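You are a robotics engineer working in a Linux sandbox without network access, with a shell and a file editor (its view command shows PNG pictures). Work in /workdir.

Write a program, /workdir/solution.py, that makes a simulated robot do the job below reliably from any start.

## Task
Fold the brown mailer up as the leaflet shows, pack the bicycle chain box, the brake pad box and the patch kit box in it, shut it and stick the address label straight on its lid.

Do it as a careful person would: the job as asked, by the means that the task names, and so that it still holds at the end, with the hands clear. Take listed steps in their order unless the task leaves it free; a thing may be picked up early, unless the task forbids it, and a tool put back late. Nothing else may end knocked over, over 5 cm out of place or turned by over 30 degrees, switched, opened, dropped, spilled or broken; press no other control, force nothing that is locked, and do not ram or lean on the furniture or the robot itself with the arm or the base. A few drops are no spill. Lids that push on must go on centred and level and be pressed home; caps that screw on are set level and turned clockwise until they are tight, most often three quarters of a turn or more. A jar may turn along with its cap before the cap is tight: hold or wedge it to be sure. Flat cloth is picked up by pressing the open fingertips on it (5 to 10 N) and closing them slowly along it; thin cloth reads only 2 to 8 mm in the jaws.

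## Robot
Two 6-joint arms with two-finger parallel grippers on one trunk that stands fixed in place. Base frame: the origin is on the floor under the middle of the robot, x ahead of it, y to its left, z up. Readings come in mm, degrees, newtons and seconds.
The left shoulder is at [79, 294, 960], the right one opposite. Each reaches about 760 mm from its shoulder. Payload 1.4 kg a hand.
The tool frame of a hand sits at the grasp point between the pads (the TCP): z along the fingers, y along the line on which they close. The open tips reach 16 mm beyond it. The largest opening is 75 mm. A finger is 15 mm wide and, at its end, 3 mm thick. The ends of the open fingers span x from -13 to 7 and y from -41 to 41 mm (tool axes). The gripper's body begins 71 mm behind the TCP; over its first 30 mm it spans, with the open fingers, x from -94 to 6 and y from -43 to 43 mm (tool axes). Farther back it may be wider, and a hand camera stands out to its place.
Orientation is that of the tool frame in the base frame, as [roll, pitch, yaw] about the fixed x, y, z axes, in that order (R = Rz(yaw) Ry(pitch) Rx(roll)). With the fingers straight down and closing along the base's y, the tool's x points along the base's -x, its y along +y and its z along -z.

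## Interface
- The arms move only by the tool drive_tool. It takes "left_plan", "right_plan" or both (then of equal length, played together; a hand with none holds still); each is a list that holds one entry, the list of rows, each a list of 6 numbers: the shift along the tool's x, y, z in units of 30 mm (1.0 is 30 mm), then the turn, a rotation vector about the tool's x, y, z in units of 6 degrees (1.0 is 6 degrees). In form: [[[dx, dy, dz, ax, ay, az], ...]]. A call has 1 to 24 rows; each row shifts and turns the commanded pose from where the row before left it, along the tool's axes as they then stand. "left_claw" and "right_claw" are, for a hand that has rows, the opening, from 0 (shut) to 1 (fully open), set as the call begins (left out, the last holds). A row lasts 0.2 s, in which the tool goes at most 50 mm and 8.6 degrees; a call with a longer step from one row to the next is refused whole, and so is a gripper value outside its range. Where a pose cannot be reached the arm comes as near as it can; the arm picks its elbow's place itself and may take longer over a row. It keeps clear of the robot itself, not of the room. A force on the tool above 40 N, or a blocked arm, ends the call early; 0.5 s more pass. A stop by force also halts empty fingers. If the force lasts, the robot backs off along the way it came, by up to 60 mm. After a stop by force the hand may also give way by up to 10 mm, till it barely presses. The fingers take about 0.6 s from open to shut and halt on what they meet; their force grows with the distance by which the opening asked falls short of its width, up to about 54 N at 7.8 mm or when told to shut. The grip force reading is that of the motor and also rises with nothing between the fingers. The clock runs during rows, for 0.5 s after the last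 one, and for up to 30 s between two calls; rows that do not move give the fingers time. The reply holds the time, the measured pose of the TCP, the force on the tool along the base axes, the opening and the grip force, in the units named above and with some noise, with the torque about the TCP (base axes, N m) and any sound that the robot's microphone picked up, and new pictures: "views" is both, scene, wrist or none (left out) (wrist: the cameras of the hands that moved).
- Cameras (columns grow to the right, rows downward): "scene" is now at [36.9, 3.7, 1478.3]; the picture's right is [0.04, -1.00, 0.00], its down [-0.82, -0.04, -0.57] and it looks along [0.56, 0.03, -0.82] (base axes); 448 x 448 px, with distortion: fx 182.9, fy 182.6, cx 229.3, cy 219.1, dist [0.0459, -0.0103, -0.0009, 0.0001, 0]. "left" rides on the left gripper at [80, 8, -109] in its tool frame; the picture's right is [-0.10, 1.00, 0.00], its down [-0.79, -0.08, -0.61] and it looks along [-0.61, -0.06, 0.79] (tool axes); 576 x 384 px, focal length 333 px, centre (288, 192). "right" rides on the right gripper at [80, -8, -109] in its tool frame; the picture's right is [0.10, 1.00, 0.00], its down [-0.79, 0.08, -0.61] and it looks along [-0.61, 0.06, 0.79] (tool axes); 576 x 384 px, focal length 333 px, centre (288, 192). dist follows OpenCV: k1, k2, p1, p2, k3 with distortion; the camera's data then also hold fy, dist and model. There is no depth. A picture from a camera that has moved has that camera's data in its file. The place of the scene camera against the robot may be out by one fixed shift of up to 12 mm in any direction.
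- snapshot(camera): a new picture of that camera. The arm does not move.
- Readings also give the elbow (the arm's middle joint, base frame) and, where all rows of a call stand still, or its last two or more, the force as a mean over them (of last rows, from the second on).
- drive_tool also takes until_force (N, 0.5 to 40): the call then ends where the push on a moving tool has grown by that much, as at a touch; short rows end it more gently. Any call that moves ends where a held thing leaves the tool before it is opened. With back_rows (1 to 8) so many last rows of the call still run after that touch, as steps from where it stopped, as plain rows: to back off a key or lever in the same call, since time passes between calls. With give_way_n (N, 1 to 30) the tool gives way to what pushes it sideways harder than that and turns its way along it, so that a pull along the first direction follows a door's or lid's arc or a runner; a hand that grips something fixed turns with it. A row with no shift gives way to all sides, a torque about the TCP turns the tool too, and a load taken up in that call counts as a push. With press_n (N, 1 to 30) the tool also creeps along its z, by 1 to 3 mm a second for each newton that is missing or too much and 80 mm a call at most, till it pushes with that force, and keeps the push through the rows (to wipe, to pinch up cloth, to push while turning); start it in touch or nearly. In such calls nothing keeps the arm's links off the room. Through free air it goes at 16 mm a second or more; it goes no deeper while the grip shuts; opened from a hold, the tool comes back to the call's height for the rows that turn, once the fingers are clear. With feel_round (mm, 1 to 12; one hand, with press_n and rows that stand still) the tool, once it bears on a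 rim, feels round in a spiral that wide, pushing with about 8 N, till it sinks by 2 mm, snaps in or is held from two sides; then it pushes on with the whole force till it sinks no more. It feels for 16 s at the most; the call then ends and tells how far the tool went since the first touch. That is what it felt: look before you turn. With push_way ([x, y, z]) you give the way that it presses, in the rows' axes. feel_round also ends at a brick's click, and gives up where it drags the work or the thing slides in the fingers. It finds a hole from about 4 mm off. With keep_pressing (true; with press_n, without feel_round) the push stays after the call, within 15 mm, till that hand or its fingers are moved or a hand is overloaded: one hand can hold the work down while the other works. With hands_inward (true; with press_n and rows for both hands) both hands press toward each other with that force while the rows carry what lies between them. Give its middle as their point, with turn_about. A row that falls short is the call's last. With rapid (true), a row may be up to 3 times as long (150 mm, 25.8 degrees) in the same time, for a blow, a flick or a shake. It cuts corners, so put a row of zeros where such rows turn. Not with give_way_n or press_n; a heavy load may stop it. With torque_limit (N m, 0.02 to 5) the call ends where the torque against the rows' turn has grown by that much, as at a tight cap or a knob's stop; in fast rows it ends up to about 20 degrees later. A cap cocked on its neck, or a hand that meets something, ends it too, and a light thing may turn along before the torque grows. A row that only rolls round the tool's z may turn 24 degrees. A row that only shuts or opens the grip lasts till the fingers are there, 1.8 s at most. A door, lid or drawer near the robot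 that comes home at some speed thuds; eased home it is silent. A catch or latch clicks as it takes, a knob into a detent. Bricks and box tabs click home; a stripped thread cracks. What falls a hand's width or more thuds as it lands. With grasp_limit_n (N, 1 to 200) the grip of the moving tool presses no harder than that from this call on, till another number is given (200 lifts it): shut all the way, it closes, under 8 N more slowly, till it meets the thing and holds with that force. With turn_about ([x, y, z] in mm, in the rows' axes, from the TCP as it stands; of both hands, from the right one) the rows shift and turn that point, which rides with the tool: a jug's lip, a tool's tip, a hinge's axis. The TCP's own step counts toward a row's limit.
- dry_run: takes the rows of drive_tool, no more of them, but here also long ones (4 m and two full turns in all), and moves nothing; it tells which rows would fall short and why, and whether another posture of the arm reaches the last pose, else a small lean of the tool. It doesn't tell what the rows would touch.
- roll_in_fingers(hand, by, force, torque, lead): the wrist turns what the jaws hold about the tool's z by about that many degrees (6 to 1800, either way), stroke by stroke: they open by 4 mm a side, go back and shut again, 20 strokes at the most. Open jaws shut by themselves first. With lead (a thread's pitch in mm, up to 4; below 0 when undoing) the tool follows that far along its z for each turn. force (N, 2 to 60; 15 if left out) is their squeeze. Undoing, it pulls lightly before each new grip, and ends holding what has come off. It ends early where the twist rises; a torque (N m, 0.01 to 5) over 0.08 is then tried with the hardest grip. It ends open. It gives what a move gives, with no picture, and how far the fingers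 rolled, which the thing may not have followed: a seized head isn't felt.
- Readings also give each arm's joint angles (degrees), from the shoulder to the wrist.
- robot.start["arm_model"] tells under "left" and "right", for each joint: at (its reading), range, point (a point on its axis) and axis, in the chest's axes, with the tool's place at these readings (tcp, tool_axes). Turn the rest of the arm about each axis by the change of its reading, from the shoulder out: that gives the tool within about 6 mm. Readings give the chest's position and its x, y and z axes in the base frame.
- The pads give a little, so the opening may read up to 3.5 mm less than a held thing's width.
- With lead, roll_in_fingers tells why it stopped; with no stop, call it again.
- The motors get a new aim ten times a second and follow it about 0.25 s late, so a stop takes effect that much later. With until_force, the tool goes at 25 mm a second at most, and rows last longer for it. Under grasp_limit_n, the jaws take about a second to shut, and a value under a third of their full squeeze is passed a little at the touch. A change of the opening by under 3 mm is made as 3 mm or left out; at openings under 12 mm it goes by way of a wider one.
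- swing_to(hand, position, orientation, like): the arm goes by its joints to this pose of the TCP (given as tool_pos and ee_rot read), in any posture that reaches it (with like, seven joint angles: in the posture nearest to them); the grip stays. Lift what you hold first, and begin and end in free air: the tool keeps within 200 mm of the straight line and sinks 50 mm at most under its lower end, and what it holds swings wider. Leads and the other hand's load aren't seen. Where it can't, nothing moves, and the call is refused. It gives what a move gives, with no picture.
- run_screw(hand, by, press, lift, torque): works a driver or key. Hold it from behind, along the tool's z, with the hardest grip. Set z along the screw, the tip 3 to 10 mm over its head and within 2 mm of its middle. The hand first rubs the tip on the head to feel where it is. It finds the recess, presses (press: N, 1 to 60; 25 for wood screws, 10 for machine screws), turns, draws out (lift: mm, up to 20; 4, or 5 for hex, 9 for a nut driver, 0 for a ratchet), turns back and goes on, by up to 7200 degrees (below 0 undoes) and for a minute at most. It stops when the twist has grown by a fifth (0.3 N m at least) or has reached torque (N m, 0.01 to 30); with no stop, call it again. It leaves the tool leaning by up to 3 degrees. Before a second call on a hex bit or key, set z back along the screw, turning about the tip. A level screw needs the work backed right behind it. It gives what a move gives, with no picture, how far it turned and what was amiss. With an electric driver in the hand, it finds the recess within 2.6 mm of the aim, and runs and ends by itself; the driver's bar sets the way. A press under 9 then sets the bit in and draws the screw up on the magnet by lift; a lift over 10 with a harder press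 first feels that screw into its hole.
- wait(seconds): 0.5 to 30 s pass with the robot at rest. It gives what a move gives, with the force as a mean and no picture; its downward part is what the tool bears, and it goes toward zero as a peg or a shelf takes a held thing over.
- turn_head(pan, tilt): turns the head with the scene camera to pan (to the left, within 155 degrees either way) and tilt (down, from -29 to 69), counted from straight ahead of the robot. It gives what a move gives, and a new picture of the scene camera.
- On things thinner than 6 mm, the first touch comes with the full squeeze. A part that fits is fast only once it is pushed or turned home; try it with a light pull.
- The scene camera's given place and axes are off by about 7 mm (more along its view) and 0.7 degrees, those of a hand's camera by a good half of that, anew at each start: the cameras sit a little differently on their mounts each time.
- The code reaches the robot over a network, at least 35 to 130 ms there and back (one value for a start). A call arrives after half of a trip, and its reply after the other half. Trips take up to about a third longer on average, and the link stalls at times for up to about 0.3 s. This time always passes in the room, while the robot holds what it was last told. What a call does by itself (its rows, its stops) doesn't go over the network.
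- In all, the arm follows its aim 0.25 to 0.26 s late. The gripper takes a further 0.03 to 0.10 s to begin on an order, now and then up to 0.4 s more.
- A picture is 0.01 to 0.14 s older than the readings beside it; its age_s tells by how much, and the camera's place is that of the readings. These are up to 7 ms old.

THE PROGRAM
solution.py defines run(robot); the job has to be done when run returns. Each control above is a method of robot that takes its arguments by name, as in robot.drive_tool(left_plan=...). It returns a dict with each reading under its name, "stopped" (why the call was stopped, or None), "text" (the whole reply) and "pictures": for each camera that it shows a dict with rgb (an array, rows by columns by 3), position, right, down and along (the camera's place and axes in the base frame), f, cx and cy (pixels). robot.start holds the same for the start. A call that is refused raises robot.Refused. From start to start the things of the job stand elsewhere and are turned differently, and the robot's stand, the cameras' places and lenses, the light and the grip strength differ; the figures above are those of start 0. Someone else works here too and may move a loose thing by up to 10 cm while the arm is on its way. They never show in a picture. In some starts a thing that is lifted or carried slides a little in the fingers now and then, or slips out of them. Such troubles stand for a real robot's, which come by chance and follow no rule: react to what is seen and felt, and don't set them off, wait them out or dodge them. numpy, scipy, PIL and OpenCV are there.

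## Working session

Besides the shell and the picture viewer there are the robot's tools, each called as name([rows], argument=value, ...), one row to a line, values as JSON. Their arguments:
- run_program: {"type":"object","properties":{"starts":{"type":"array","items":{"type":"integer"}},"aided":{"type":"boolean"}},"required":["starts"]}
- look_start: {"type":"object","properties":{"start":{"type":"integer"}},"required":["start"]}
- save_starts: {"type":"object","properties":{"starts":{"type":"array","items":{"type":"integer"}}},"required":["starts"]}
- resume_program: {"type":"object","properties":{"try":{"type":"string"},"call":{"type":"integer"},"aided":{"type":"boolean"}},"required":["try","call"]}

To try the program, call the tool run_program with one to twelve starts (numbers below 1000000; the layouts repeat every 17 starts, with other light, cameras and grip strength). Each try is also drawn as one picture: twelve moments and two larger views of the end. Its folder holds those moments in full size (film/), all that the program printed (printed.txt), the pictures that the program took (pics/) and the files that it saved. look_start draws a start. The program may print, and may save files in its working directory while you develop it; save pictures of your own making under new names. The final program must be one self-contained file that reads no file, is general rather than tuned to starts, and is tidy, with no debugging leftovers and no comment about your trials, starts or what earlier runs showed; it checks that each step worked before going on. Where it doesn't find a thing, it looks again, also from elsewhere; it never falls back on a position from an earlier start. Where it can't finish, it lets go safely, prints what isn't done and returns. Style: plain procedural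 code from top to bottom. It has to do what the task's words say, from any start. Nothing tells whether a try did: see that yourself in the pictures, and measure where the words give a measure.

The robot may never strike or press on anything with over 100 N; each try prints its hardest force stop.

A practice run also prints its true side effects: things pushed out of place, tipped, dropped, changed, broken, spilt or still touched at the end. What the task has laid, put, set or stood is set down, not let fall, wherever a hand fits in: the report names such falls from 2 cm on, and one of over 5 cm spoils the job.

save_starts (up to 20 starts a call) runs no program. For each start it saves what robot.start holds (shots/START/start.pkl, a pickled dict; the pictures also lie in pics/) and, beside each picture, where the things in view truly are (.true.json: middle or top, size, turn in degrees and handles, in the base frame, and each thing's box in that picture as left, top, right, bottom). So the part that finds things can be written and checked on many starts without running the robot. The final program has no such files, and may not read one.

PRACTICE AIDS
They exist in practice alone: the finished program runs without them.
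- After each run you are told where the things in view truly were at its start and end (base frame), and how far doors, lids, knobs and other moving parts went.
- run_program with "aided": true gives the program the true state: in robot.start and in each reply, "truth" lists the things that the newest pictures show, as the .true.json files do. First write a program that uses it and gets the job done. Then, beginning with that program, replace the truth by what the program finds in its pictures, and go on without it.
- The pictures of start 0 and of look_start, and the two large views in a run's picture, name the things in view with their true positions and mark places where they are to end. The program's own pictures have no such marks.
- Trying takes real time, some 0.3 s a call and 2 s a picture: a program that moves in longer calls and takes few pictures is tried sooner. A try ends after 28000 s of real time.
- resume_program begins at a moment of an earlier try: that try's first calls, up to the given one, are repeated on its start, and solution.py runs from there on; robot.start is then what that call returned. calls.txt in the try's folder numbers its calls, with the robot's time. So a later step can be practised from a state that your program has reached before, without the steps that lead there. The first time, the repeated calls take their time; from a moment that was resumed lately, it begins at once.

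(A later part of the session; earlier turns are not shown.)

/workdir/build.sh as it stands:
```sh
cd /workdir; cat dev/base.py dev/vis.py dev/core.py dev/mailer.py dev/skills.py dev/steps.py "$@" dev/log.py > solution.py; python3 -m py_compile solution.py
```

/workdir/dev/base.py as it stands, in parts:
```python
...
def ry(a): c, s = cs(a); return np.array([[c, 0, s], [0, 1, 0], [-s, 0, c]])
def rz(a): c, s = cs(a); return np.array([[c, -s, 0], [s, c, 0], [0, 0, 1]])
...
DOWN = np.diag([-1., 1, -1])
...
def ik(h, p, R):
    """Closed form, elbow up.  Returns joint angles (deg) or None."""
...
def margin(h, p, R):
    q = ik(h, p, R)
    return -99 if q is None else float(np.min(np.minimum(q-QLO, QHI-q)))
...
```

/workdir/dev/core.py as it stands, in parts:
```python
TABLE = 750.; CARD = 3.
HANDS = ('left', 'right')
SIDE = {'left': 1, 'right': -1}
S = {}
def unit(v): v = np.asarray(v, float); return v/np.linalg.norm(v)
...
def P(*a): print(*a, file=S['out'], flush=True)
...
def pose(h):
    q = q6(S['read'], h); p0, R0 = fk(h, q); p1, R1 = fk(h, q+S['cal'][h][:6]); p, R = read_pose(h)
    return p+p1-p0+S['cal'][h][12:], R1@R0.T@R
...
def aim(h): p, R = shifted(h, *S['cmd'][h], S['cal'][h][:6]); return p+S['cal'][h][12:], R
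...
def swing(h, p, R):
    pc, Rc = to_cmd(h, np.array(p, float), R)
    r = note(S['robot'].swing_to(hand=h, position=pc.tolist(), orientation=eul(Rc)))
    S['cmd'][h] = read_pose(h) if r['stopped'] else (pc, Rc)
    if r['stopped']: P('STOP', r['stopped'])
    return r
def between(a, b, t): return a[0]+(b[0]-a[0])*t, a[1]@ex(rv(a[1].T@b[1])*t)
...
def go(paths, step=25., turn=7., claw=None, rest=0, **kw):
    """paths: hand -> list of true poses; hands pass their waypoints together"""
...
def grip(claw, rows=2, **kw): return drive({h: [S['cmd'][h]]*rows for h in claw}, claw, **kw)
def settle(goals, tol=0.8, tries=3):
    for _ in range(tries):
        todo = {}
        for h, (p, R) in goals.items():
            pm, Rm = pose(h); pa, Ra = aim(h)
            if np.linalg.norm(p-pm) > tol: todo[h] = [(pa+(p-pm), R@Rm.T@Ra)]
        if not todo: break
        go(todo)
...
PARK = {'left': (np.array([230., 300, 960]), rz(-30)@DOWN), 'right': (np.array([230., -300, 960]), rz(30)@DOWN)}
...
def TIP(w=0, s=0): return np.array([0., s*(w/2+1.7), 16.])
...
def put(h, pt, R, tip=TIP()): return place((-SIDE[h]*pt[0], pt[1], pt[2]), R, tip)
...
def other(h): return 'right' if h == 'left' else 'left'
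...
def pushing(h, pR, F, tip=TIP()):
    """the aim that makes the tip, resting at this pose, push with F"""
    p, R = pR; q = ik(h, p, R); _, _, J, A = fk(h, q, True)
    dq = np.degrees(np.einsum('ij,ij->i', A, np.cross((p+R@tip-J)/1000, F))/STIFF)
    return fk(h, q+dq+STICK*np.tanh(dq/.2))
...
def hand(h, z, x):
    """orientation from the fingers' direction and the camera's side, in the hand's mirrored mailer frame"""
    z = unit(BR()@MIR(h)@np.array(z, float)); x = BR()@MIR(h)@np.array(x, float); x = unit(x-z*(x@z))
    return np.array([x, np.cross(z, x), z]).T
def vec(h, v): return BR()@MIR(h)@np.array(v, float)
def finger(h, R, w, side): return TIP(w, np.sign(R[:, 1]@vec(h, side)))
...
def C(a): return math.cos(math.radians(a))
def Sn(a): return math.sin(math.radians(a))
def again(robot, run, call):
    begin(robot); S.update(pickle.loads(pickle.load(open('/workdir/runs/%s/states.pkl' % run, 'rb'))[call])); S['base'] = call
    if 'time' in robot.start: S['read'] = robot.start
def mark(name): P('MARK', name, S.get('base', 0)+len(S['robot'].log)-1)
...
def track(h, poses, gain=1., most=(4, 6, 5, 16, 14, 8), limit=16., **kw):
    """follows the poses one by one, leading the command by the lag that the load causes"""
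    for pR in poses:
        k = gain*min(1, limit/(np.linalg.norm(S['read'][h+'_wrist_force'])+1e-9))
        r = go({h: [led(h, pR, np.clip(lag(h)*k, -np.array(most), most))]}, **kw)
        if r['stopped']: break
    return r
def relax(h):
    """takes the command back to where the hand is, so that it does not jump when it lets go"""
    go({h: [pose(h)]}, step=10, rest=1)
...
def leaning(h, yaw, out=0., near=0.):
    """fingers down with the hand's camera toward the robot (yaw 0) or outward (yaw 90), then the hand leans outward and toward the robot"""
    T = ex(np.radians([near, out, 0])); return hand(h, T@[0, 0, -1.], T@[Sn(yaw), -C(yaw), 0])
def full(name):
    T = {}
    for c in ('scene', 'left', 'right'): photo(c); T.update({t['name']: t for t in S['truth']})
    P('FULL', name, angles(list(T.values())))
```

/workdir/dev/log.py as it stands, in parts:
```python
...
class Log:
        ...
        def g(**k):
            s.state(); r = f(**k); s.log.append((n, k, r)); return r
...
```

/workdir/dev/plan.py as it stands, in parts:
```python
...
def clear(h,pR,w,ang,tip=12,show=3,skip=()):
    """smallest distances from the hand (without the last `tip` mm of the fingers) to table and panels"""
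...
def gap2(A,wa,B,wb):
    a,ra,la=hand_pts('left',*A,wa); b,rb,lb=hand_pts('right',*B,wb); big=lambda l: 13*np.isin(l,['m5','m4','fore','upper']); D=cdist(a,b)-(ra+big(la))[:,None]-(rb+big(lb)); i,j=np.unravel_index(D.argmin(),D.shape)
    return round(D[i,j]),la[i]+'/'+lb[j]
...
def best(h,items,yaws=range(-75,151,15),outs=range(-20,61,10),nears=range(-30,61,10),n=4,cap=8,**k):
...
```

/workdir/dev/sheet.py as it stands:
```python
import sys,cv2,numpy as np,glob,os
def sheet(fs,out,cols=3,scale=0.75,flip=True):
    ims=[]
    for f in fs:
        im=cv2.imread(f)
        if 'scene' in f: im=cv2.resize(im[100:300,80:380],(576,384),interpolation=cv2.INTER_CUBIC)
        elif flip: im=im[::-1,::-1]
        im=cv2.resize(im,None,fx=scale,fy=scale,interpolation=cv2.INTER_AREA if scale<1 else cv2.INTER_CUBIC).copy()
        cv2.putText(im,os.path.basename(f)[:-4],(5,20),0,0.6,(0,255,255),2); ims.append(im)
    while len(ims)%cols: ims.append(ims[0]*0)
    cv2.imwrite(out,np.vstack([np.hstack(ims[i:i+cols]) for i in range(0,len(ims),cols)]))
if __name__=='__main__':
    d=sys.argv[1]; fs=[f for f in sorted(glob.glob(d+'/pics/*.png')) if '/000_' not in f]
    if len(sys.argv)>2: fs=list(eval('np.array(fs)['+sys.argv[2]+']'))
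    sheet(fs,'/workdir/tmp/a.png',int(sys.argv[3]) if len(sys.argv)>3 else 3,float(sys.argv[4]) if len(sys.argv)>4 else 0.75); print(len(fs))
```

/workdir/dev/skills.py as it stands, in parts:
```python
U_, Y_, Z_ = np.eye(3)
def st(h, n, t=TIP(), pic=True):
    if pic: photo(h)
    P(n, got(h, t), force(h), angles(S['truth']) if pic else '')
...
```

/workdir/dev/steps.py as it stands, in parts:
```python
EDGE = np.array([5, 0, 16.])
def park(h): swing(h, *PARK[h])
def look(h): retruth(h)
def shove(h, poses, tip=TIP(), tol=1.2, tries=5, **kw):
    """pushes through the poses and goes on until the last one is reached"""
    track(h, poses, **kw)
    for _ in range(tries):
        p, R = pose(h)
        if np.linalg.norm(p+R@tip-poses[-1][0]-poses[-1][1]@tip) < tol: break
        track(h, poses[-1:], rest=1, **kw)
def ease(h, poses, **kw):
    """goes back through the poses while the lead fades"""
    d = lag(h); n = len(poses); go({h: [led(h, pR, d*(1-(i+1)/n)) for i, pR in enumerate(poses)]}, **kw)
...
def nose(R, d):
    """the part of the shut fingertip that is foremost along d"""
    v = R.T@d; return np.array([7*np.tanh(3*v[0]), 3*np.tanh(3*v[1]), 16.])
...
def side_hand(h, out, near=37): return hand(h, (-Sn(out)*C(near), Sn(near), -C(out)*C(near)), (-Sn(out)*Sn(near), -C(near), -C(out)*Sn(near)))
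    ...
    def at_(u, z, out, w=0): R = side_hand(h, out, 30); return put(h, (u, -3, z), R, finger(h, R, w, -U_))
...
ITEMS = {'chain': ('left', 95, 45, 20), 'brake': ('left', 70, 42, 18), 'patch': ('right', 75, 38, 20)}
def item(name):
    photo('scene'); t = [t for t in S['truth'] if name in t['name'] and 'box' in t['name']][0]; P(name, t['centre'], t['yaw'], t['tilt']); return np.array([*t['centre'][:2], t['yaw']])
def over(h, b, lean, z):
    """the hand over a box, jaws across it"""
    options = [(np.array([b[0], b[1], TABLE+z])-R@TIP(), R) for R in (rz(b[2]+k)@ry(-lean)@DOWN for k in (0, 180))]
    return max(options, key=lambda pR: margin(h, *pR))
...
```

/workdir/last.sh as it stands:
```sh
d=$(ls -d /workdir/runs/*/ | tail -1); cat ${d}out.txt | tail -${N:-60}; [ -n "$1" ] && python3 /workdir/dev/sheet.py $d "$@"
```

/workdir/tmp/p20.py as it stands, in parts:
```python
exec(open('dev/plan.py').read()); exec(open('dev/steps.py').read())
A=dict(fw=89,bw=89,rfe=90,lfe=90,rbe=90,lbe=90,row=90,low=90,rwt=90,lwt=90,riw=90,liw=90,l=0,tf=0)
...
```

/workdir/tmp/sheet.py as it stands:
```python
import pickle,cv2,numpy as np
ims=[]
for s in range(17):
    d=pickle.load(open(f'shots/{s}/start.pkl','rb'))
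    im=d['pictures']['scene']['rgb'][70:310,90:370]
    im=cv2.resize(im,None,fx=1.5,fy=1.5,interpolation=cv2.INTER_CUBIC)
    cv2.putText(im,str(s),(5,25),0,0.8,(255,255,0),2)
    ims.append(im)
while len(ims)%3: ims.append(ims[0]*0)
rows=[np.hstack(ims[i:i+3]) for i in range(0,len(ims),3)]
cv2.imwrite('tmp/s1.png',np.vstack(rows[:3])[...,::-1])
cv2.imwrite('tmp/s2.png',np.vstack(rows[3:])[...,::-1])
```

View /workdir/tmp/a.png

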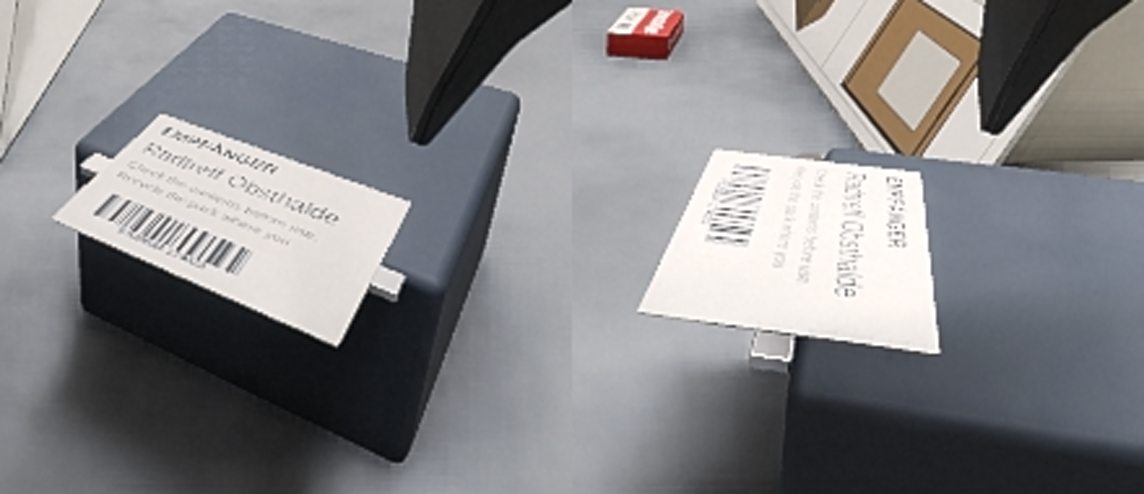

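```bash
cd /workdir; python3 - <<'E'
s=open('dev/steps.py').read()
a=s.index("def over(h, b, lean, z):")
s=s[:a]+'''def travel(h, *poses, **kw):
    """straight lines where the arm can follow them, else by the joints"""
    for b in poses:
        a = aim(h)
        if min(margin(h, *between(a, b, t)) for t in np.linspace(.1, .9, 9)) > 1: go({h: [b]}, step=45, turn=8, **kw)
        else: swing(h, *b)
def over(h, b, leans, z=9):
    """the hand over a box, jaws across it; None if out of reach"""
    options = [(np.array([b[0], b[1], TABLE+z])-R@TIP(), R) for lean in leans for R in (rz(b[2]+k)@ry(-lean)@DOWN for k in (0, 180))]
    room = lambda pR: min(reach(h, *pR), reach(h, pR[0]+60*Z_, pR[1]), 12)
    options = [pR for pR in options if room(pR) > 4 and (pR[0]-166*pR[1][:, 2])[1]*SIDE[h] < max(470, b[1]*SIDE[h]+25)]
    return max(options, key=room) if options else None
def reach(h, p, R):
    q = ik(h, p, R); return -99 if q is None else min(margin(h, p, R), (q[2]-14)/2)
def pick(h, p, R):
    travel(h, (p+100*Z_, R)); go({h: [(p+25*Z_, R)]}, claw={h: 75}); settle({h: (p+25*Z_, R)}); go({h: [(p+aim(h)[0]-pose(h)[0], R)]}, step=10, rest=1)
    grip({h: 0}, 6, grasp_limit_n=14); P('picked', S['read'][h+'_width'], pose(h)[0]-p); go({h: [(p+100*Z_, R)]})
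def set_down(h, p, R, w):
    travel(h, (p+100*Z_, R)); go({h: [(p+20*Z_, R)]}); settle({h: (p+20*Z_, R)}); go({h: [(p+(aim(h)[0]-pose(h)[0])*[1, 1, .5]-2*Z_, R)]}, step=8, rest=1)
    relax(h); grip({h: 75}, 3); go({h: [(p+100*Z_, R)]})
def pull(h, b, H):
    d = unit([80-b[0], 300*SIDE[h]-b[1], 0]); a = math.degrees(math.atan2(-d[1], -d[0])); R = rz(a)@ry(-28)@DOWN; axis = np.array([C(b[2]), Sn(b[2]), 0])
    p = np.array([b[0], b[1], TABLE+H])-R@EDGE
    travel(h, (p+60*Z_, R)); go({h: [(p+12*Z_, R)]}, claw={h: 0}); settle({h: (p+12*Z_, R)})
    go({h: [(p, R), pushing(h, (p, R), -6*Z_)]+[pushing(h, (p+s*d, R), 3.5*d-6*Z_) for s in (10, 100)]+[pushing(h, (p+100*d, R), -6*Z_), (p+100*d, R), (p+100*d+60*Z_, R)]}, step=8)
def fetch(name, leans, spot):
    h, L, w, H = ITEMS[name]
    for _ in range(4):
        b = item(name); pR = over(h, b, leans)
        if pR: pick(h, *pR); return
        pR = over(h, b, (0, 10, 20, 30))
        if pR is None: pull(h, b, H); continue
        pick(h, *pR); lean = math.degrees(math.acos(-pR[1][2, 2])); set_down(h, *over(h, spot, [lean]), w)
def stow(name, pt, R, back):
    h, L, w, H = ITEMS[name]; at_ = lambda dy, z, du=0: put(h, (pt[0]+du, pt[1]+dy, z), R)
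    travel(h, at_(-90, 130, 140), at_(-70, 110)); go({h: [at_(-back, 80)]}); settle({h: at_(-back, 80)}); e = aim(h)[0]-pose(h)[0]; st(h, 'above')
    go({h: [(at_(-back*s, pt[2]+(80-pt[2])*s)[0]+e*[1, 1, max(s, .3)], R) for s in (.5, 0)]}, step=8, rest=1); st(h, 'down')
    relax(h); grip({h: w+7}, 3); p, R = aim(h); go({h: [(p-25*R[:, 2], R), at_(-back-10, 100)]}, step=12); st(h, 'left it'); travel(h, at_(-90, 130), PARK[h]); item(name)
def pack():
    fetch('chain', (12, 6, 18), (500, 380, 0)); stow('chain', (0, 12, 18), leaning('left', 90, 12, 15), 10); mark('chain'); look('scene')
    fetch('brake', (40, 44), (500, 340, 0)); stow('brake', (27, 4, 32), leaning('left', 0, 0, 40), 6); mark('brake'); look('scene')
    fetch('patch', (40, 44), (420, -300, 0)); stow('patch', (27, 4, 32), leaning('right', 0, 0, 40), 6); mark('patch')
'''
open('dev/steps.py','w').write(s)
E
cat > dev/e38.py <<'E'
def main(robot):
    again(robot,'062_start12',466)
    pack(); full('packed'); mark('packed')
E
sh build.sh dev/e38.py
```

```text
(no output)
```

resume_program(try="062_start12", call=466, aided=true)

```text
start 12: the program ran to its end; ended at 690 s after 85 calls; force stops 0; side effects: none; picture: runs/063_start12/film.png
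truly, at the start (base frame, mm): brown mailer middle [404.0, 88.0, 751.0], turned -74.0 degrees; bicycle chain box middle [394.0, 456.0, 760.0], turned -21.0 degrees; brown mailer inside top [408.0, 89.0, 753.0], turned -74.0 degrees; brake pad box middle [646.0, 288.0, 759.0], turned -110.0 degrees; patch kit box middle [405.0, -228.0, 760.0], turned 27.0 degrees; address label middle [615.0, -127.0, 826.0], turned -114.0 degrees; brown mailer left wall top middle [363.0, 229.0, 751.0], turned to -0.0 degrees (shut 90.0, open 0.0); brown mailer left inner wall middle [355.0, 258.0, 751.0], turned to -0.0 degrees (shut 90.0, open 0.0); brown mailer left outer wall middle [372.0, 199.0, 751.0], turned to -0.0 degrees (shut 90.0, open 0.0); brown mailer left front ear middle [302.0, 169.0, 751.0], turned to -0.0 degrees (shut 90.0, open 0.0); brown mailer right front ear middle [361.0, -35.0, 751.0], turned to -0.0 degrees (shut 90.0, open 0.0); brown mailer left back ear middle [447.0, 211.0, 751.0], turned to 0.0 degrees (shut 90.0, open 0.0); brown mailer front wall middle [331.0, 67.0, 751.0], turned to 0.0 degrees (shut 90.0, open 0.0); brown mailer right outer wall middle [436.0, -24.0, 751.0], turned to -0.0 degrees (shut 90.0, open 0.0); brown mailer right wall top middle [445.0, -53.0, 751.0], turned to -0.0 degrees (shut 90.0, open 0.0); brown mailer right inner wall middle [453.0, -82.0, 751.0], turned to -0.0 degrees (shut 90.0, open 0.0)
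truly, at the end (base frame, mm): brown mailer middle [429.0, 85.0, 751.0], turned -105.0 degrees; bicycle chain box middle [439.0, 71.0, 763.0], turned -103.0 degrees; brown mailer inside top [432.0, 84.0, 753.0], turned -105.0 degrees; brake pad box middle [534.0, 281.0, 759.0], turned -104.0 degrees; patch kit box middle [429.0, 58.0, 783.0], turned -15.0 degrees; address label middle [615.0, -127.0, 825.0], turned -114.0 degrees; brown mailer left front ear middle [423.0, 174.0, 778.0], turned to 89.4 degrees (shut 90.0, open 0.0); brown mailer left wall top middle [451.0, 167.0, 806.0], turned to 89.9 degrees (shut 90.0, open 0.0); brown mailer front wall middle [381.0, 98.0, 779.0], turned to 89.3 degrees (shut 90.0, open 0.0); brown mailer left outer wall middle [451.0, 170.0, 779.0], turned to 89.5 degrees (shut 90.0, open 0.0); brown mailer left inner wall middle [450.0, 164.0, 780.0], turned to 89.3 degrees (shut 90.0, open 0.0); brown mailer left lid wing middle [504.0, 165.0, 854.0], turned to -1.5 degrees (shut 90.0, open 0.0); brown mailer tuck flap middle [480.0, 71.0, 925.0], turned to -0.0 degrees (shut 90.0, open 0.0); brown mailer lid middle [478.0, 72.0, 854.0], turned to -1.3 degrees (shut 90.0, open 0.0); brown mailer right lid wing middle [454.0, -22.0, 854.0], turned to -1.4 degrees (shut 90.0, open 0.0); brown mailer right wall top middle [407.0, 3.0, 806.0], turned to 90.2 degrees (shut 90.0, open 0.0)
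truly, parts that move: brown mailer left wall top turns from 90 (shut) to 0 (open) degrees: -0 at the start, -0 to 90 on the way, 89.9 at the end; brown mailer left inner wall turns from 90 (shut) to 0 (open) degrees: -0 at the start, -0 to 99.4 on the way, 89.3 at the end; brown mailer left outer wall turns from 90 (shut) to 0 (open) degrees: -0 at the start, -0 to 90.4 on the way, 89.5 at the end; brown mailer left front ear turns from 90 (shut) to 0 (open) degrees: -0 at the start, -0 to 89.4 on the way, 89.4 at the end; brown mailer right front ear turns from 90 (shut) to 0 (open) degrees: -0 at the start, -0 to 89.4 on the way, 89.4 at the end; brown mailer left back ear turns from 90 (shut) to 0 (open) degrees: 0 at the start, 0 to 0 on the way, 0 at the end; brown mailer front wall turns from 90 (shut) to 0 (open) degrees: 0 at the start, 0 to 89.5 on the way, 89.3 at the end; brown mailer right outer wall turns from 90 (shut) to 0 (open) degrees: -0 at the start, -0 to 89.5 on the way, 89.5 at the end
```

```bash
cd /workdir; N=60 sh last.sh '1:21' 5 0.45
```

```text
chain [394.0, 456.0, 760.0] -21.0 0
picked 44.8 [-0.1  1.3 -1.5]
above [-0.1  1.6 79.9] [ 3.4 -4.   2.9] bw=89 fw=89 liw=89 low=90 lwt=90 riw=89 rwt=90 B[410  85 751] -91 t0
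down [-1.1 14.1 16.8] [0.6 0.7 2. ] bw=89 fw=89 liw=89 low=90 lwt=90 rbe=89 riw=89 row=90 rwt=90 B[410  85 752] -91 t0
left it [ 1.  -9.5 96.2] [-1.   0.6  1.1] bw=89 fw=89 liw=89 low=90 lwt=90 riw=89 rwt=90 B[409  85 751] -91 t0
chain [423.0, 74.0, 763.0] -89.0 0
MARK chain 490
box [416.8  82.6 -91.2] bw=89 fw=89 liw=89 low=90 lwt=90 rwt=90 B[409  85 751] -91 t0
brake [646.0, 288.0, 759.0] -110.0 0
brake [554.0, 289.0, 759.0] -110.0 0
picked 40.6 [ 1.6 -2.4 10.4]
STOP stopped in row 5 (left hand): the held thing left the tool; the comman
above [27.4 -1.4 79.1] [-0.2  2.4  0.7] bw=89 fw=89 liw=89 low=90 lwt=90 riw=89 rwt=90 B[430  84 751] -105 t0
down [24.   6.7 37.7] [ 0.2  0.1 -1.3] bw=89 fw=90 lfe=89 liw=89 low=90 lwt=90 riw=89 row=90 rwt=90 B[430  84 751] -105 t0
left it [ 28.2 -13.3  95.8] [-0.2  0.6  0.7] bw=89 fw=89 liw=89 low=90 lwt=90 riw=89 rwt=90 B[429  85 751] -105 t0
brake [534.0, 281.0, 759.0] -104.0 0
MARK brake 522
box [ 436.8   82.6 -105.2] bw=89 fw=89 liw=89 low=90 lwt=90 rwt=90 B[429  85 751] -105 t0
patch [405.0, -228.0, 760.0] 27.0 0
picked 36.8 [ 1.1 -0.9  1.1]
above [28.9 -1.3 77.3] [-4.4  1.8 -0.3] bw=89 fw=89 liw=89 lwt=90 riw=89 row=90 rwt=90 B[429  85 751] -105 t0
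down [25.6  4.  35.5] [ 1.1 -0.  -2.8] bw=89 fw=89 liw=89 lwt=90 rfe=89 riw=89 row=90 rwt=90 B[429  85 751] -105 t0
left it [ 31.  -15.4  91.9] [-0.2 -0.6  0.9] bw=89 fw=89 liw=89 lwt=90 riw=89 row=90 rwt=90 B[429  85 751] -105 t0
patch [429.0, 58.0, 783.0] -15.0 0
MARK patch 548
FULL packed bw=89 fw=89 lfe=89 liw=89 low=90 lwt=90 rwt=90 B[429  85 751] -105 t0
MARK packed 551
20
```

View /workdir/tmp/a.png

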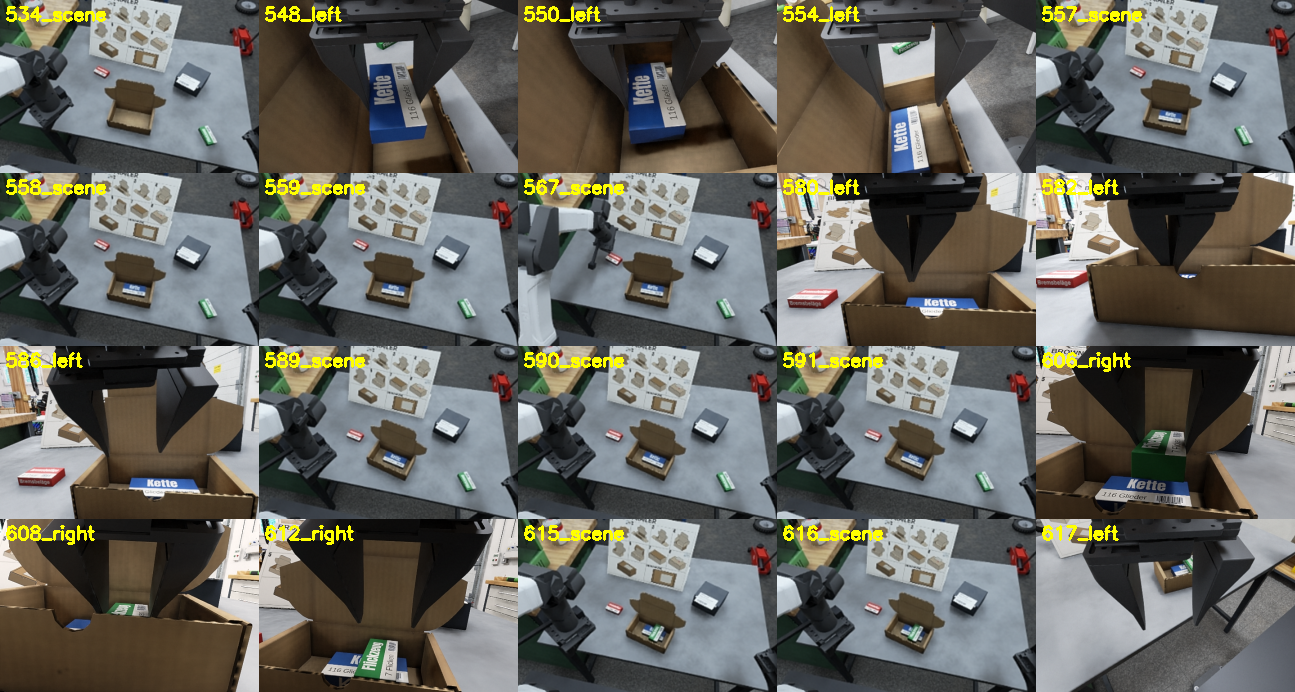

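```bash
cd /workdir
cat > tmp/p21.py <<'E'
exec(open('dev/plan.py').read()); exec(open('dev/steps.py').read())
A=dict(fw=89,bw=89,rfe=90,lfe=90,rbe=90,lbe=90,row=90,low=90,rwt=90,lwt=90,riw=90,liw=90,l=0,tf=0)
B=[np.array([418.,85,-90])]
for h in HANDS:
    o=other(h)
    def holder(): R=side_hand(o,0,35); return put(o,(85,-18,36),R),10
    S['box']=B[0]; print(h,'holder',reach(o,*holder()[0]),clear(o,holder()[0],10,A,3,4))
    for ths in ((-25,0,30),(45,70),(90,120),(140,162)):
        it=[((77+35*C(t)+2.5*Sn(t),49.2-35*Sn(t)+2.5*C(t),98),dict(A,**{h[0]+'lw':max(t,0)})) for t in ths]
        print(' ',ths); best(h,it,yaws=range(-60,121,30),outs=range(-20,66,10),nears=range(-20,66,10),n=3,other=holder,boxes=B,trim=9)
E
time python3 tmp/p21.py
```

```text
left holder 45.7529541482294 row/f- 0 rwt/f- 0 riw/f+ 0 rfe/f+ 3
  (-25, 0, 30)
  (45, 70)
   ((60, 60, 0), (np.float64(1.6), 'llw/f-'), 28, 99)
   ((60, 60, -10), (np.float64(2.0), 'llw/f-'), 11, 99)
   ((-60, 50, -10), (np.float64(0.5), 'llw/f+'), 18, 99)
  (90, 120)
   ((-60, 60, 10), (np.float64(6.7), 'llw/f-'), 27, 99)
   ((-60, 60, 0), (np.float64(5.6), 'llw/f-'), 28, 99)
   ((-30, 60, 20), (np.float64(5.2), 'llw/f-'), 27, 99)
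  (140, 162)
   ((-60, 30, 50), (np.float64(5.3), 'llw/f-'), 26, 54)
   ((-60, 20, 60), (np.float64(5.1), 'llw/f-'), 20, 43)
   ((-30, 20, 60), (np.float64(4.9), 'llw/f-'), 22, 51)
right holder 39.01430026994325 low/f+ 0 lwt/f+ 0 liw/f- 0 lfe/f- 3
  (-25, 0, 30)
  (45, 70)
   ((30, 60, -20), (np.float64(3.5), 'rlw/f+'), 20, 99)
   ((60, 60, -20), (np.float64(2.6), 'rlw/f+'), 24, 99)
   ((-30, 60, -20), (np.float64(2.5), 'rlw/f-'), 23, 99)
  (90, 120)
   ((-60, 60, 10), (np.float64(5.9), 'rlw/f+'), 17, 99)
   ((-60, 60, 0), (np.float64(5.6), 'rlw/f+'), 22, 99)
   ((-30, 60, 20), (np.float64(5.2), 'rlw/f+'), 44, 99)
  (140, 162)
   ((120, 40, 50), (np.float64(6.5), 'rlw/f-'), 41, 40)
   ((90, 40, 50), (np.float64(5.4), 'rlw/f-'), 45, 40)
   ((-60, 30, 50), (np.float64(5.3), 'rlw/f+'), 23, 69)
real	1m2.110s
user	0m56.455s
sys	0m5.716s
```

```bash
cd /workdir; cat >> dev/steps.py <<'E'
WING = np.array([(0, 0, 55, 0), (60, 0, 55, 0), (100, -20, 52, 15), (135, -32, 45, 32), (165, -40, 32, 48)])
def wing_pose(h, th, s=34):
    R = leaning(h, *[np.interp(th, WING[:, 0], WING[:, i]) for i in (1, 2, 3)]); m = np.array([Sn(th), C(th), 0])
    return put(h, np.array([77+s*C(th), 50-s*Sn(th), 96])+1.5*m, R, nose(R, vec(h, -m)))
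def hold_wall(h, f=14):
    R = side_hand(h, 0, 35); at_ = lambda z: put(h, (85, -18+(36-z)*.5, z), R)
    travel(h, put(h, (170, -90, 130), R), at_(85)); go({h: [at_(70)]}, claw={h: 34}); settle({h: at_(70)}); go({h: [at_(38)]}, step=10, rest=1); grip({h: 0}, 5, grasp_limit_n=30)
    go({h: [pushing(h, pose(h), -f*Z_)]}, step=8, rest=1); st(h, 'holds %.1f' % S['read'][h+'_width'])
def leave_wall(h):
    relax(h); grip({h: 30}, 3); p, R = aim(h); travel(h, (p-60*R[:, 2], R), put(h, (170, -90, 130), R), PARK[h])
def wing(h, top=160):
    at_ = lambda th: wing_pose(h, th); p, R = at_(-36)
    travel(h, put(h, (230, -40, 150), R), (p-70*R[:, 2], R)); go({h: [(p, R)]}, claw={h: 0}, step=12); settle({h: (p, R)})
    go({h: [at_(th) for th in np.linspace(-12, 70, 5)]}, step=6); st(h, 'half'); go({h: [at_(th) for th in np.linspace(85, top-15, 5)]}, step=6); st(h, 'more')
    shove(h, [at_(top)], tol=2); st(h, 'top'); S['robot'].wait(seconds=2)
    ease(h, [at_(th) for th in np.linspace(top, 85, 4)[1:]], step=10); p, R = at_(65); go({h: [(p, R), (p-55*R[:, 2], R)]}); st(h, 'free'); travel(h, put(h, (230, -60, 150), R))
CREASE = np.array([0, 49.2, 56.3])
def tuck_pose(h, u, lid, th, t=9, out=12):
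    """pinching the tuck flap t mm from its crease"""
    way = lambda a: np.array([0, -Sn(a), C(a)]); d = way(lid+th)
    return put(h, CREASE+u*U_+95*way(lid)+t*d, hand(h, -(C(out)*d+Sn(out)*U_), U_))
E
cat > tmp/p22.py <<'E'
exec(open('dev/plan.py').read()); exec(open('dev/steps.py').read())
A=dict(fw=89,bw=89,rfe=90,lfe=90,rbe=90,lbe=90,row=90,low=90,rwt=90,lwt=90,riw=90,liw=90,l=0,tf=0)
for b in ([418,85,-90],[430,10,-90]):
 S['box']=np.array(b,float)
 for h in HANDS:
    o=other(h); H=put(o,(85,-18,36),side_hand(o,0,35)); g=lambda pR,w: gap2(pR,w,H,10) if h=='left' else gap2(H,10,pR,w)
    print(h)
    if b[1]==85:
      for t in (-36,0,45,90,135,160):
        pR=wing_pose(h,t); print('  wing',t,round(reach(h,*pR)),clear(h,pR,0,dict(A,**{h[0]+'lw':max(t,0)}),9,2),g(pR,0))
    for lid,t in ((0,0),(-5,40),(-12,85),(-12,100)):
        pR=tuck_pose(h,35,lid,t); print('  tuck',t,round(reach(h,*pR)),clear(h,pR,3,dict(A,l=lid,tf=t,llw=90,rlw=90),0,2,('tf',)),g(pR,3))
    for z,w,t in ((190,48,55),(152,42,90),(112,38,135),(112,6,175)):
        R=leaning(h,90,12,0); pR=put(h,(35,51,z),R,finger(h,R,w,Y_)); print('  hem',t,round(reach(h,*pR)),clear(h,pR,w,dict(A,tf=t,llw=90,rlw=90),0,2,('tf','l')),g(pR,w))
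E
time python3 tmp/p22.py
```

```text
left
  wing -36 21 llw/f- 18 l/f- 35 (162, 'f-/body')
  wing 0 24 llw/f- -1 l/f- 38 (165, 'f-/body')
  wing 45 31 llw/f- 4 l/f- 30 (151, 'body/m5')
  wing 90 35 llw/f- 5 l/f- 20 (122, 'body/m5')
  wing 135 43 llw/f- 4 l/f- 12 (87, 'body/m5')
  wing 160 33 llw/f- 5 l/f- 8 (68, 'body/m5')
  tuck 0 15 l/f+ 9 llw/f+ 37 (-2, 'body/m5')
  tuck 40 50 l/f+ 8 llw/f- 36 (-43, 'body/m5')
  tuck 85 29 l/f+ 9 llw/f- 27 (-37, 'body/m5')
  tuck 100 -7 l/f- 8 llw/f- 24 (-11, 'body/m5')
  hem 55 12 llw/f+ 57 rlw/f+ 114 (-25, 'f-/m5')
  hem 90 20 llw/f+ 34 rlw/f+ 87 (-27, 'f-/m5')
  hem 135 28 llw/f+ 26 rlw/f+ 53 (-21, 'body/m5')
  hem 175 26 llw/f+ 26 rlw/f+ 53 (-6, 'body/m5')
right
  wing -36 28 rlw/f+ 18 l/f+ 36 (162, 'body/f+')
  wing 0 32 rlw/f+ -1 l/f+ 38 (165, 'body/f+')
  wing 45 36 rlw/f+ 4 l/f+ 31 (154, 'body/f+')
  wing 90 45 rlw/f+ 5 l/f+ 20 (129, 'body/f+')
  wing 135 46 rlw/f+ 4 l/f+ 12 (102, 'body/f+')
  wing 160 43 rlw/f+ 5 l/f+ 8 (88, 'body/cam')
  tuck 0 -99 l/f- 9 rlw/f- 37 (-12, 'm5/body')
  tuck 40 32 l/f- 8 rlw/f+ 36 (-28, 'm5/body')
  tuck 85 47 l/f- 9 rlw/f+ 27 (-18, 'm5/body')
  tuck 100 17 l/f+ 8 rlw/f+ 24 (0, 'm5/body')
  hem 55 -99 rlw/f- 57 llw/f- 114 (-30, 'm5/f+')
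  hem 90 -99 rlw/f- 34 llw/f- 87 (-31, 'm5/f+')
  hem 135 -99 rlw/f- 26 llw/f- 53 (-19, 'm5/body')
  hem 175 -99 rlw/f- 26 llw/f- 53 (-9, 'm5/body')
left
  tuck 0 2 l/f+ 9 llw/f+ 37 (-9, 'body/m5')
  tuck 40 42 l/f+ 8 llw/f- 36 (-42, 'body/m5')
  tuck 85 38 l/f+ 9 llw/f- 27 (-30, 'body/m5')
  tuck 100 5 l/f- 8 llw/f- 24 (-6, 'body/m5')
  hem 55 2 llw/f+ 57 rlw/f+ 114 (-30, 'f-/m5')
  hem 90 12 llw/f+ 34 rlw/f+ 87 (-34, 'f-/m5')
  hem 135 21 llw/f+ 26 rlw/f+ 53 (-24, 'body/m5')
  hem 175 17 llw/f+ 26 rlw/f+ 53 (-10, 'body/m5')
right
  tuck 0 -99 l/f- 9 rlw/f- 37 (-10, 'm5/body')
  tuck 40 40 l/f- 8 rlw/f+ 36 (-38, 'm5/body')
  tuck 85 41 l/f- 9 rlw/f+ 27 (-27, 'm5/body')
  tuck 100 7 l/f+ 8 rlw/f+ 24 (-5, 'm5/body')
  hem 55 -5 rlw/f- 57 llw/f- 114 (-30, 'm5/f+')
  hem 90 9 rlw/f- 34 llw/f- 87 (-35, 'm5/f+')
  hem 135 19 rlw/f- 26 llw/f- 53 (-24, 'm5/body')
  hem 175 14 rlw/f- 26 llw/f- 53 (-10, 'm5/body')
real	0m1.269s
user	0m1.236s
sys	0m0.196s
```

```bash
cd /workdir; cat > tmp/p22.py <<'E'
exec(open('dev/plan.py').read()); exec(open('dev/steps.py').read())
A=dict(fw=89,bw=89,rfe=90,lfe=90,rbe=90,lbe=90,row=90,low=90,rwt=90,lwt=90,riw=90,liw=90,l=0,tf=0)
for b in ([418,85,-90],[430,10,-90],[450,40,-90]):
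 S['box']=np.array(b,float)
 for h in HANDS:
   for out in (25,35):
    r=[]
    for lid,t in ((0,0),(0,40),(0,75),(0,85),(0,95)):
        pR=tuck_pose(h,20,lid,t,9,out); r.append(round(reach(h,*pR)))
    pR=tuck_pose(h,20,0,0,9,out); r.append(round(reach(h,pR[0]-60*pR[1][:,2],pR[1])))
    for z,w,t in ((190,48,55),(112,38,135)):
        R=leaning(h,90,out,0); pR=put(h,(20,51,z),R,finger(h,R,w,Y_)); r.append(round(reach(h,*pR)))
    print(b,h,out,r)
E
time python3 tmp/p22.py
```

```text
[418, 85, -90] left 25 [23, 49, 18, -6, -27, 10, 20, 36]
[418, 85, -90] left 35 [29, 45, 14, -9, -29, 16, 27, 39]
[418, 85, -90] right 25 [-99, 41, 36, 17, -1, -99, -99, 17]
[418, 85, -90] right 35 [16, 46, 29, 12, -4, 14, 19, 26]
[430, 10, -90] left 25 [19, 50, 26, 5, -14, 4, 17, 28]
[430, 10, -90] left 35 [25, 53, 20, 1, -16, 18, 27, 33]
[430, 10, -90] right 25 [16, 48, 28, 7, -11, 1, 15, 26]
[430, 10, -90] right 35 [23, 51, 22, 3, -13, 18, 25, 32]
[450, 40, -90] left 25 [15, 50, 25, 4, -15, -2, 14, 27]
[450, 40, -90] left 35 [23, 50, 20, 1, -17, 12, 23, 31]
[450, 40, -90] right 25 [-99, 43, 33, 13, -4, -99, -99, 17]
[450, 40, -90] right 35 [14, 46, 27, 9, -6, 8, 17, 25]
real	0m0.358s
user	0m0.498s
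sys	0m0.048s
```

```bash
cd /workdir; sed -i 's/def tuck_pose(h, u, lid, th, t=9, out=12):/def tuck_pose(h, u, lid, th, t=9, out=35):/' dev/steps.py; cat >> dev/steps.py <<'E'
def tuck_bend(h, top=86):
    at_ = lambda th: tuck_pose(h, 15, 0, th); p, R = at_(0); up = p-70*R[:, 2]
    travel(h, (up+vec(h, (60, -90, 0)), R), (up, R)); grip({h: 50}); settle({h: (up, R)}); go({h: [(p, R)]}, step=12); settle({h: (p, R)}); grip({h: 0}, 5, grasp_limit_n=25); st(h, 'pinch %.1f' % S['read'][h+'_width'])
    go({h: [at_(th) for th in np.linspace(0, top, 8)[1:]]}, turn=6, rest=1); st(h, 'bent'); S['robot'].wait(seconds=2)
    go({h: [at_(th) for th in (top-15, .56*top)]}, turn=6, rest=1); relax(h); grip({h: 30}, 3); p, R = aim(h); go({h: [(p-65*R[:, 2], R)]}); st(h, 'free')
def hem(h):
    R = leaning(h, 90, 35, 0); at_ = lambda d, z, w: put(h, (15, 49.2-d, z), R, finger(h, R, w, -Y_)); tip = lambda: finger(h, R, S['read'][h+'_width'], -Y_)
    travel(h, put(h, (60, -10, 215), R), at_(32, 205, 44)); grip({h: 44}); settle({h: at_(32, 200, 44)})
    for d, z, w in ((32, 180, 44), (34, 165, 44), (35, 150, 44), (34, 135, 42), (30, 122, 36), (27, 114, 30)): track(h, [at_(d, z, w)], claw={h: w}, step=8, rest=1, limit=9); st(h, 'hem %d' % z, tip())
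    go({h: [put(h, (15, 46, 114), R)]}, claw={h: 0}, rest=6, grasp_limit_n=25); st(h, 'flat %.1f' % S['read'][h+'_width']); S['robot'].wait(seconds=2); mark('flat')
    for d, z, w in ((15, 114, 16), (27, 116, 30), (34, 128, 42), (36, 145, 46), (36, 175, 46)): go({h: [at_(d, z, w)]}, claw={h: w}, step=8, rest=1)
    st(h, 'free'); travel(h, put(h, (110, -50, 200), R))
E
cat > dev/e39.py <<'E'
def main(robot):
    again(robot,'063_start12',490); look('scene')
    hold_wall('left'); wing('right'); park('right'); leave_wall('left'); look('scene'); mark('wing1')
    hold_wall('right'); wing('left'); park('left'); leave_wall('right'); look('scene'); mark('wing2')
    tuck_bend('right'); mark('bent'); look('scene'); hem('right'); park('right'); full('hem'); mark('hem')
E
sh build.sh dev/e39.py
```

```text
(no output)
```

resume_program(try="063_start12", call=490, aided=true)

```text
start 12: the program ran to its end; ended at 676 s after 49 calls; force stops 0; side effects: spares mailer right side is still touched; spares mailer right inner is still touched; picture: runs/064_start12/film.png
truly, at the start (base frame, mm): brown mailer middle [404.0, 88.0, 751.0], turned -74.0 degrees; bicycle chain box middle [394.0, 456.0, 760.0], turned -21.0 degrees; brown mailer inside top [408.0, 89.0, 753.0], turned -74.0 degrees; brake pad box middle [646.0, 288.0, 759.0], turned -110.0 degrees; patch kit box middle [405.0, -228.0, 760.0], turned 27.0 degrees; address label middle [615.0, -127.0, 826.0], turned -114.0 degrees; brown mailer left wall top middle [363.0, 229.0, 751.0], turned to -0.0 degrees (shut 90.0, open 0.0); brown mailer left inner wall middle [355.0, 258.0, 751.0], turned to -0.0 degrees (shut 90.0, open 0.0); brown mailer left outer wall middle [372.0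, 199.0, 751.0], turned to -0.0 degrees (shut 90.0, open 0.0); brown mailer left front ear middle [302.0, 169.0, 751.0], turned to -0.0 degrees (shut 90.0, open 0.0); brown mailer right front ear middle [361.0, -35.0, 751.0], turned to -0.0 degrees (shut 90.0, open 0.0); brown mailer left back ear middle [447.0, 211.0, 751.0], turned to 0.0 degrees (shut 90.0, open 0.0); brown mailer front wall middle [331.0, 67.0, 751.0], turned to 0.0 degrees (shut 90.0, open 0.0); brown mailer right outer wall middle [436.0, -24.0, 751.0], turned to -0.0 degrees (shut 90.0, open 0.0); brown mailer right wall top middle [445.0, -53.0, 751.0], turned to -0.0 degrees (shut 90.0, open 0.0); brown mailer right inner wall middle [453.0, -82.0, 751.0], turned to -0.0 degrees (shut 90.0, open 0.0)
truly, at the end (base frame, mm): brown mailer middle [402.0, 101.0, 751.0], turned -94.0 degrees; bicycle chain box middle [415.0, 90.0, 763.0], turned -92.0 degrees; brown mailer inside top [406.0, 101.0, 753.0], turned -94.0 degrees; brake pad box middle [646.0, 288.0, 759.0], turned -110.0 degrees; patch kit box middle [405.0, -228.0, 760.0], turned 27.0 degrees; address label middle [615.0, -127.0, 825.0], turned -114.0 degrees; brown mailer right front ear middle [368.0, 18.0, 778.0], turned to 89.4 degrees (shut 90.0, open 0.0); brown mailer right wall top middle [396.0, 16.0, 806.0], turned to 90.6 degrees (shut 90.0, open 0.0); brown mailer right inner wall middle [396.0, 19.0, 780.0], turned to 89.8 degrees (shut 90.0, open 0.0); brown mailer right outer wall middle [396.0, 13.0, 779.0], turned to 89.6 degrees (shut 90.0, open 0.0); brown mailer right lid wing middle [429.0, 4.0, 853.0], turned to 27.4 degrees (shut 90.0, open 0.0); brown mailer front wall middle [353.0, 105.0, 779.0], turned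 to 89.5 degrees (shut 90.0, open 0.0); brown mailer back wall middle [450.0, 98.0, 779.0], turned to 91.0 degrees (shut 90.0, open 0.0); brown mailer lid middle [445.0, 98.0, 854.0], turned to 5.5 degrees (shut 90.0, open 0.0); brown mailer tuck flap middle [437.0, 99.0, 924.0], turned to -0.0 degrees (shut 90.0, open 0.0); brown mailer left inner wall middle [408.0, 182.0, 780.0], turned to 87.4 degrees (shut 90.0, open 0.0)
truly, parts that move: brown mailer left wall top turns from 90 (shut) to 0 (open) degrees: -0 at the start, -0 to 93.5 on the way, 91.8 at the end; brown mailer left inner wall turns from 90 (shut) to 0 (open) degrees: -0 at the start, -0 to 90 on the way, 87.4 at the end; brown mailer left outer wall turns from 90 (shut) to 0 (open) degrees: -0 at the start, -0 to 90.5 on the way, 89.5 at the end; brown mailer left front ear turns from 90 (shut) to 0 (open) degrees: -0 at the start, -0 to 90 on the way, 89.4 at the end; brown mailer right front ear turns from 90 (shut) to 0 (open) degrees: -0 at the start, -0 to 89.4 on the way, 89.4 at the end; brown mailer left back ear turns from 90 (shut) to 0 (open) degrees: 0 at the start, 0 to 90 on the way, 89.4 at the end; brown mailer front wall turns from 90 (shut) to 0 (open) degrees: 0 at the start, 0 to 89.5 on the way, 89.5 at the end; brown mailer right outer wall turns from 90 (shut) to 0 (open) degrees: -0 at the start, -0 to 89.6 on the way, 89.6 at the end
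```

```bash
cd /workdir; N=60 sh last.sh '1:26' 5 0.45 | sed -E 's/(bw|fw|low|row|lwt|rwt|liw|riw|lfe|rfe|lbe|rbe)=(89|90) //g'
```

```text
box [416.8  82.6 -91.2] B[409  85 751] -91 t0
holds 9.1 [ 85.3 -22.9  35.6] [ -0.6  -0.9 -14.3] lwt=91 B[410  83 751] -91 t0
half [96.5 42.2 96.8] [ 0.1 -7.   1. ] lwt=91 rlw=12 B[409  83 751] -91 t0
more [69.8 51.  97.9] [-6.5 -4.3 -2.1] l=10 lwt=91 rlw=43 B[410  84 753] -91 t1
top [49.1 41.5 94.5] [-12.   -7.3  -4.3] l=16 liw=87 lwt=93 rlw=47 B[407 103 751] -91 t0
free [140.1  24.2 122.8] [ 0.2 -0.7 -0.4] bw=91 liw=87 lwt=93 rlw=27 B[400  99 751] -94 t0
box [408.8  96.6 -94.2] bw=91 l=6 liw=87 lwt=92 B[401  99 751] -94 t0
MARK wing1 528
holds 8.8 [ 82.9 -23.2  36.6] [  0.7   0.3 -15.1] bw=91 l=6 liw=87 rlw=27 rwt=91 B[402 101 751] -94 t0
  ~~~~^^^^^^^^
  File "solution.py", line 651, in wing
    travel(h, put(h, (230, -40, 150), R), (p-70*R[:, 2], R)); go({h: [(p, R)]}, claw={h: 0}, step=12); settle({h: (p, R)})
    ~~~~~~^^^^^^^^^^^^^^^^^^^^^^^^^^^^^^^^^^^^^^^^^^^^^^^^^^
  File "solution.py", line 602, in travel
    else: swing(h, *b)
          ~~~~~^^^^^^^
  File "solution.py", line 156, in swing
    r = note(S['robot'].swing_to(hand=h, position=pc.tolist(), orientation=eul(Rc)))
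             ~~~~~~~~~~~~~~~~~~~^^^^^^^^^^^^^^^^^^^^^^^^^^^^^^^^^^^^^^^^^^^^^^^^^^^
  File "solution.py", line 689, in g
    s.state(); r = f(**k); s.log.append((n, k, r)); return r
                   ~^^^^^
    return self._answer()
           ~~~~~~~~~~~~^^
Refused: it found no way there; nothing moved

8
```

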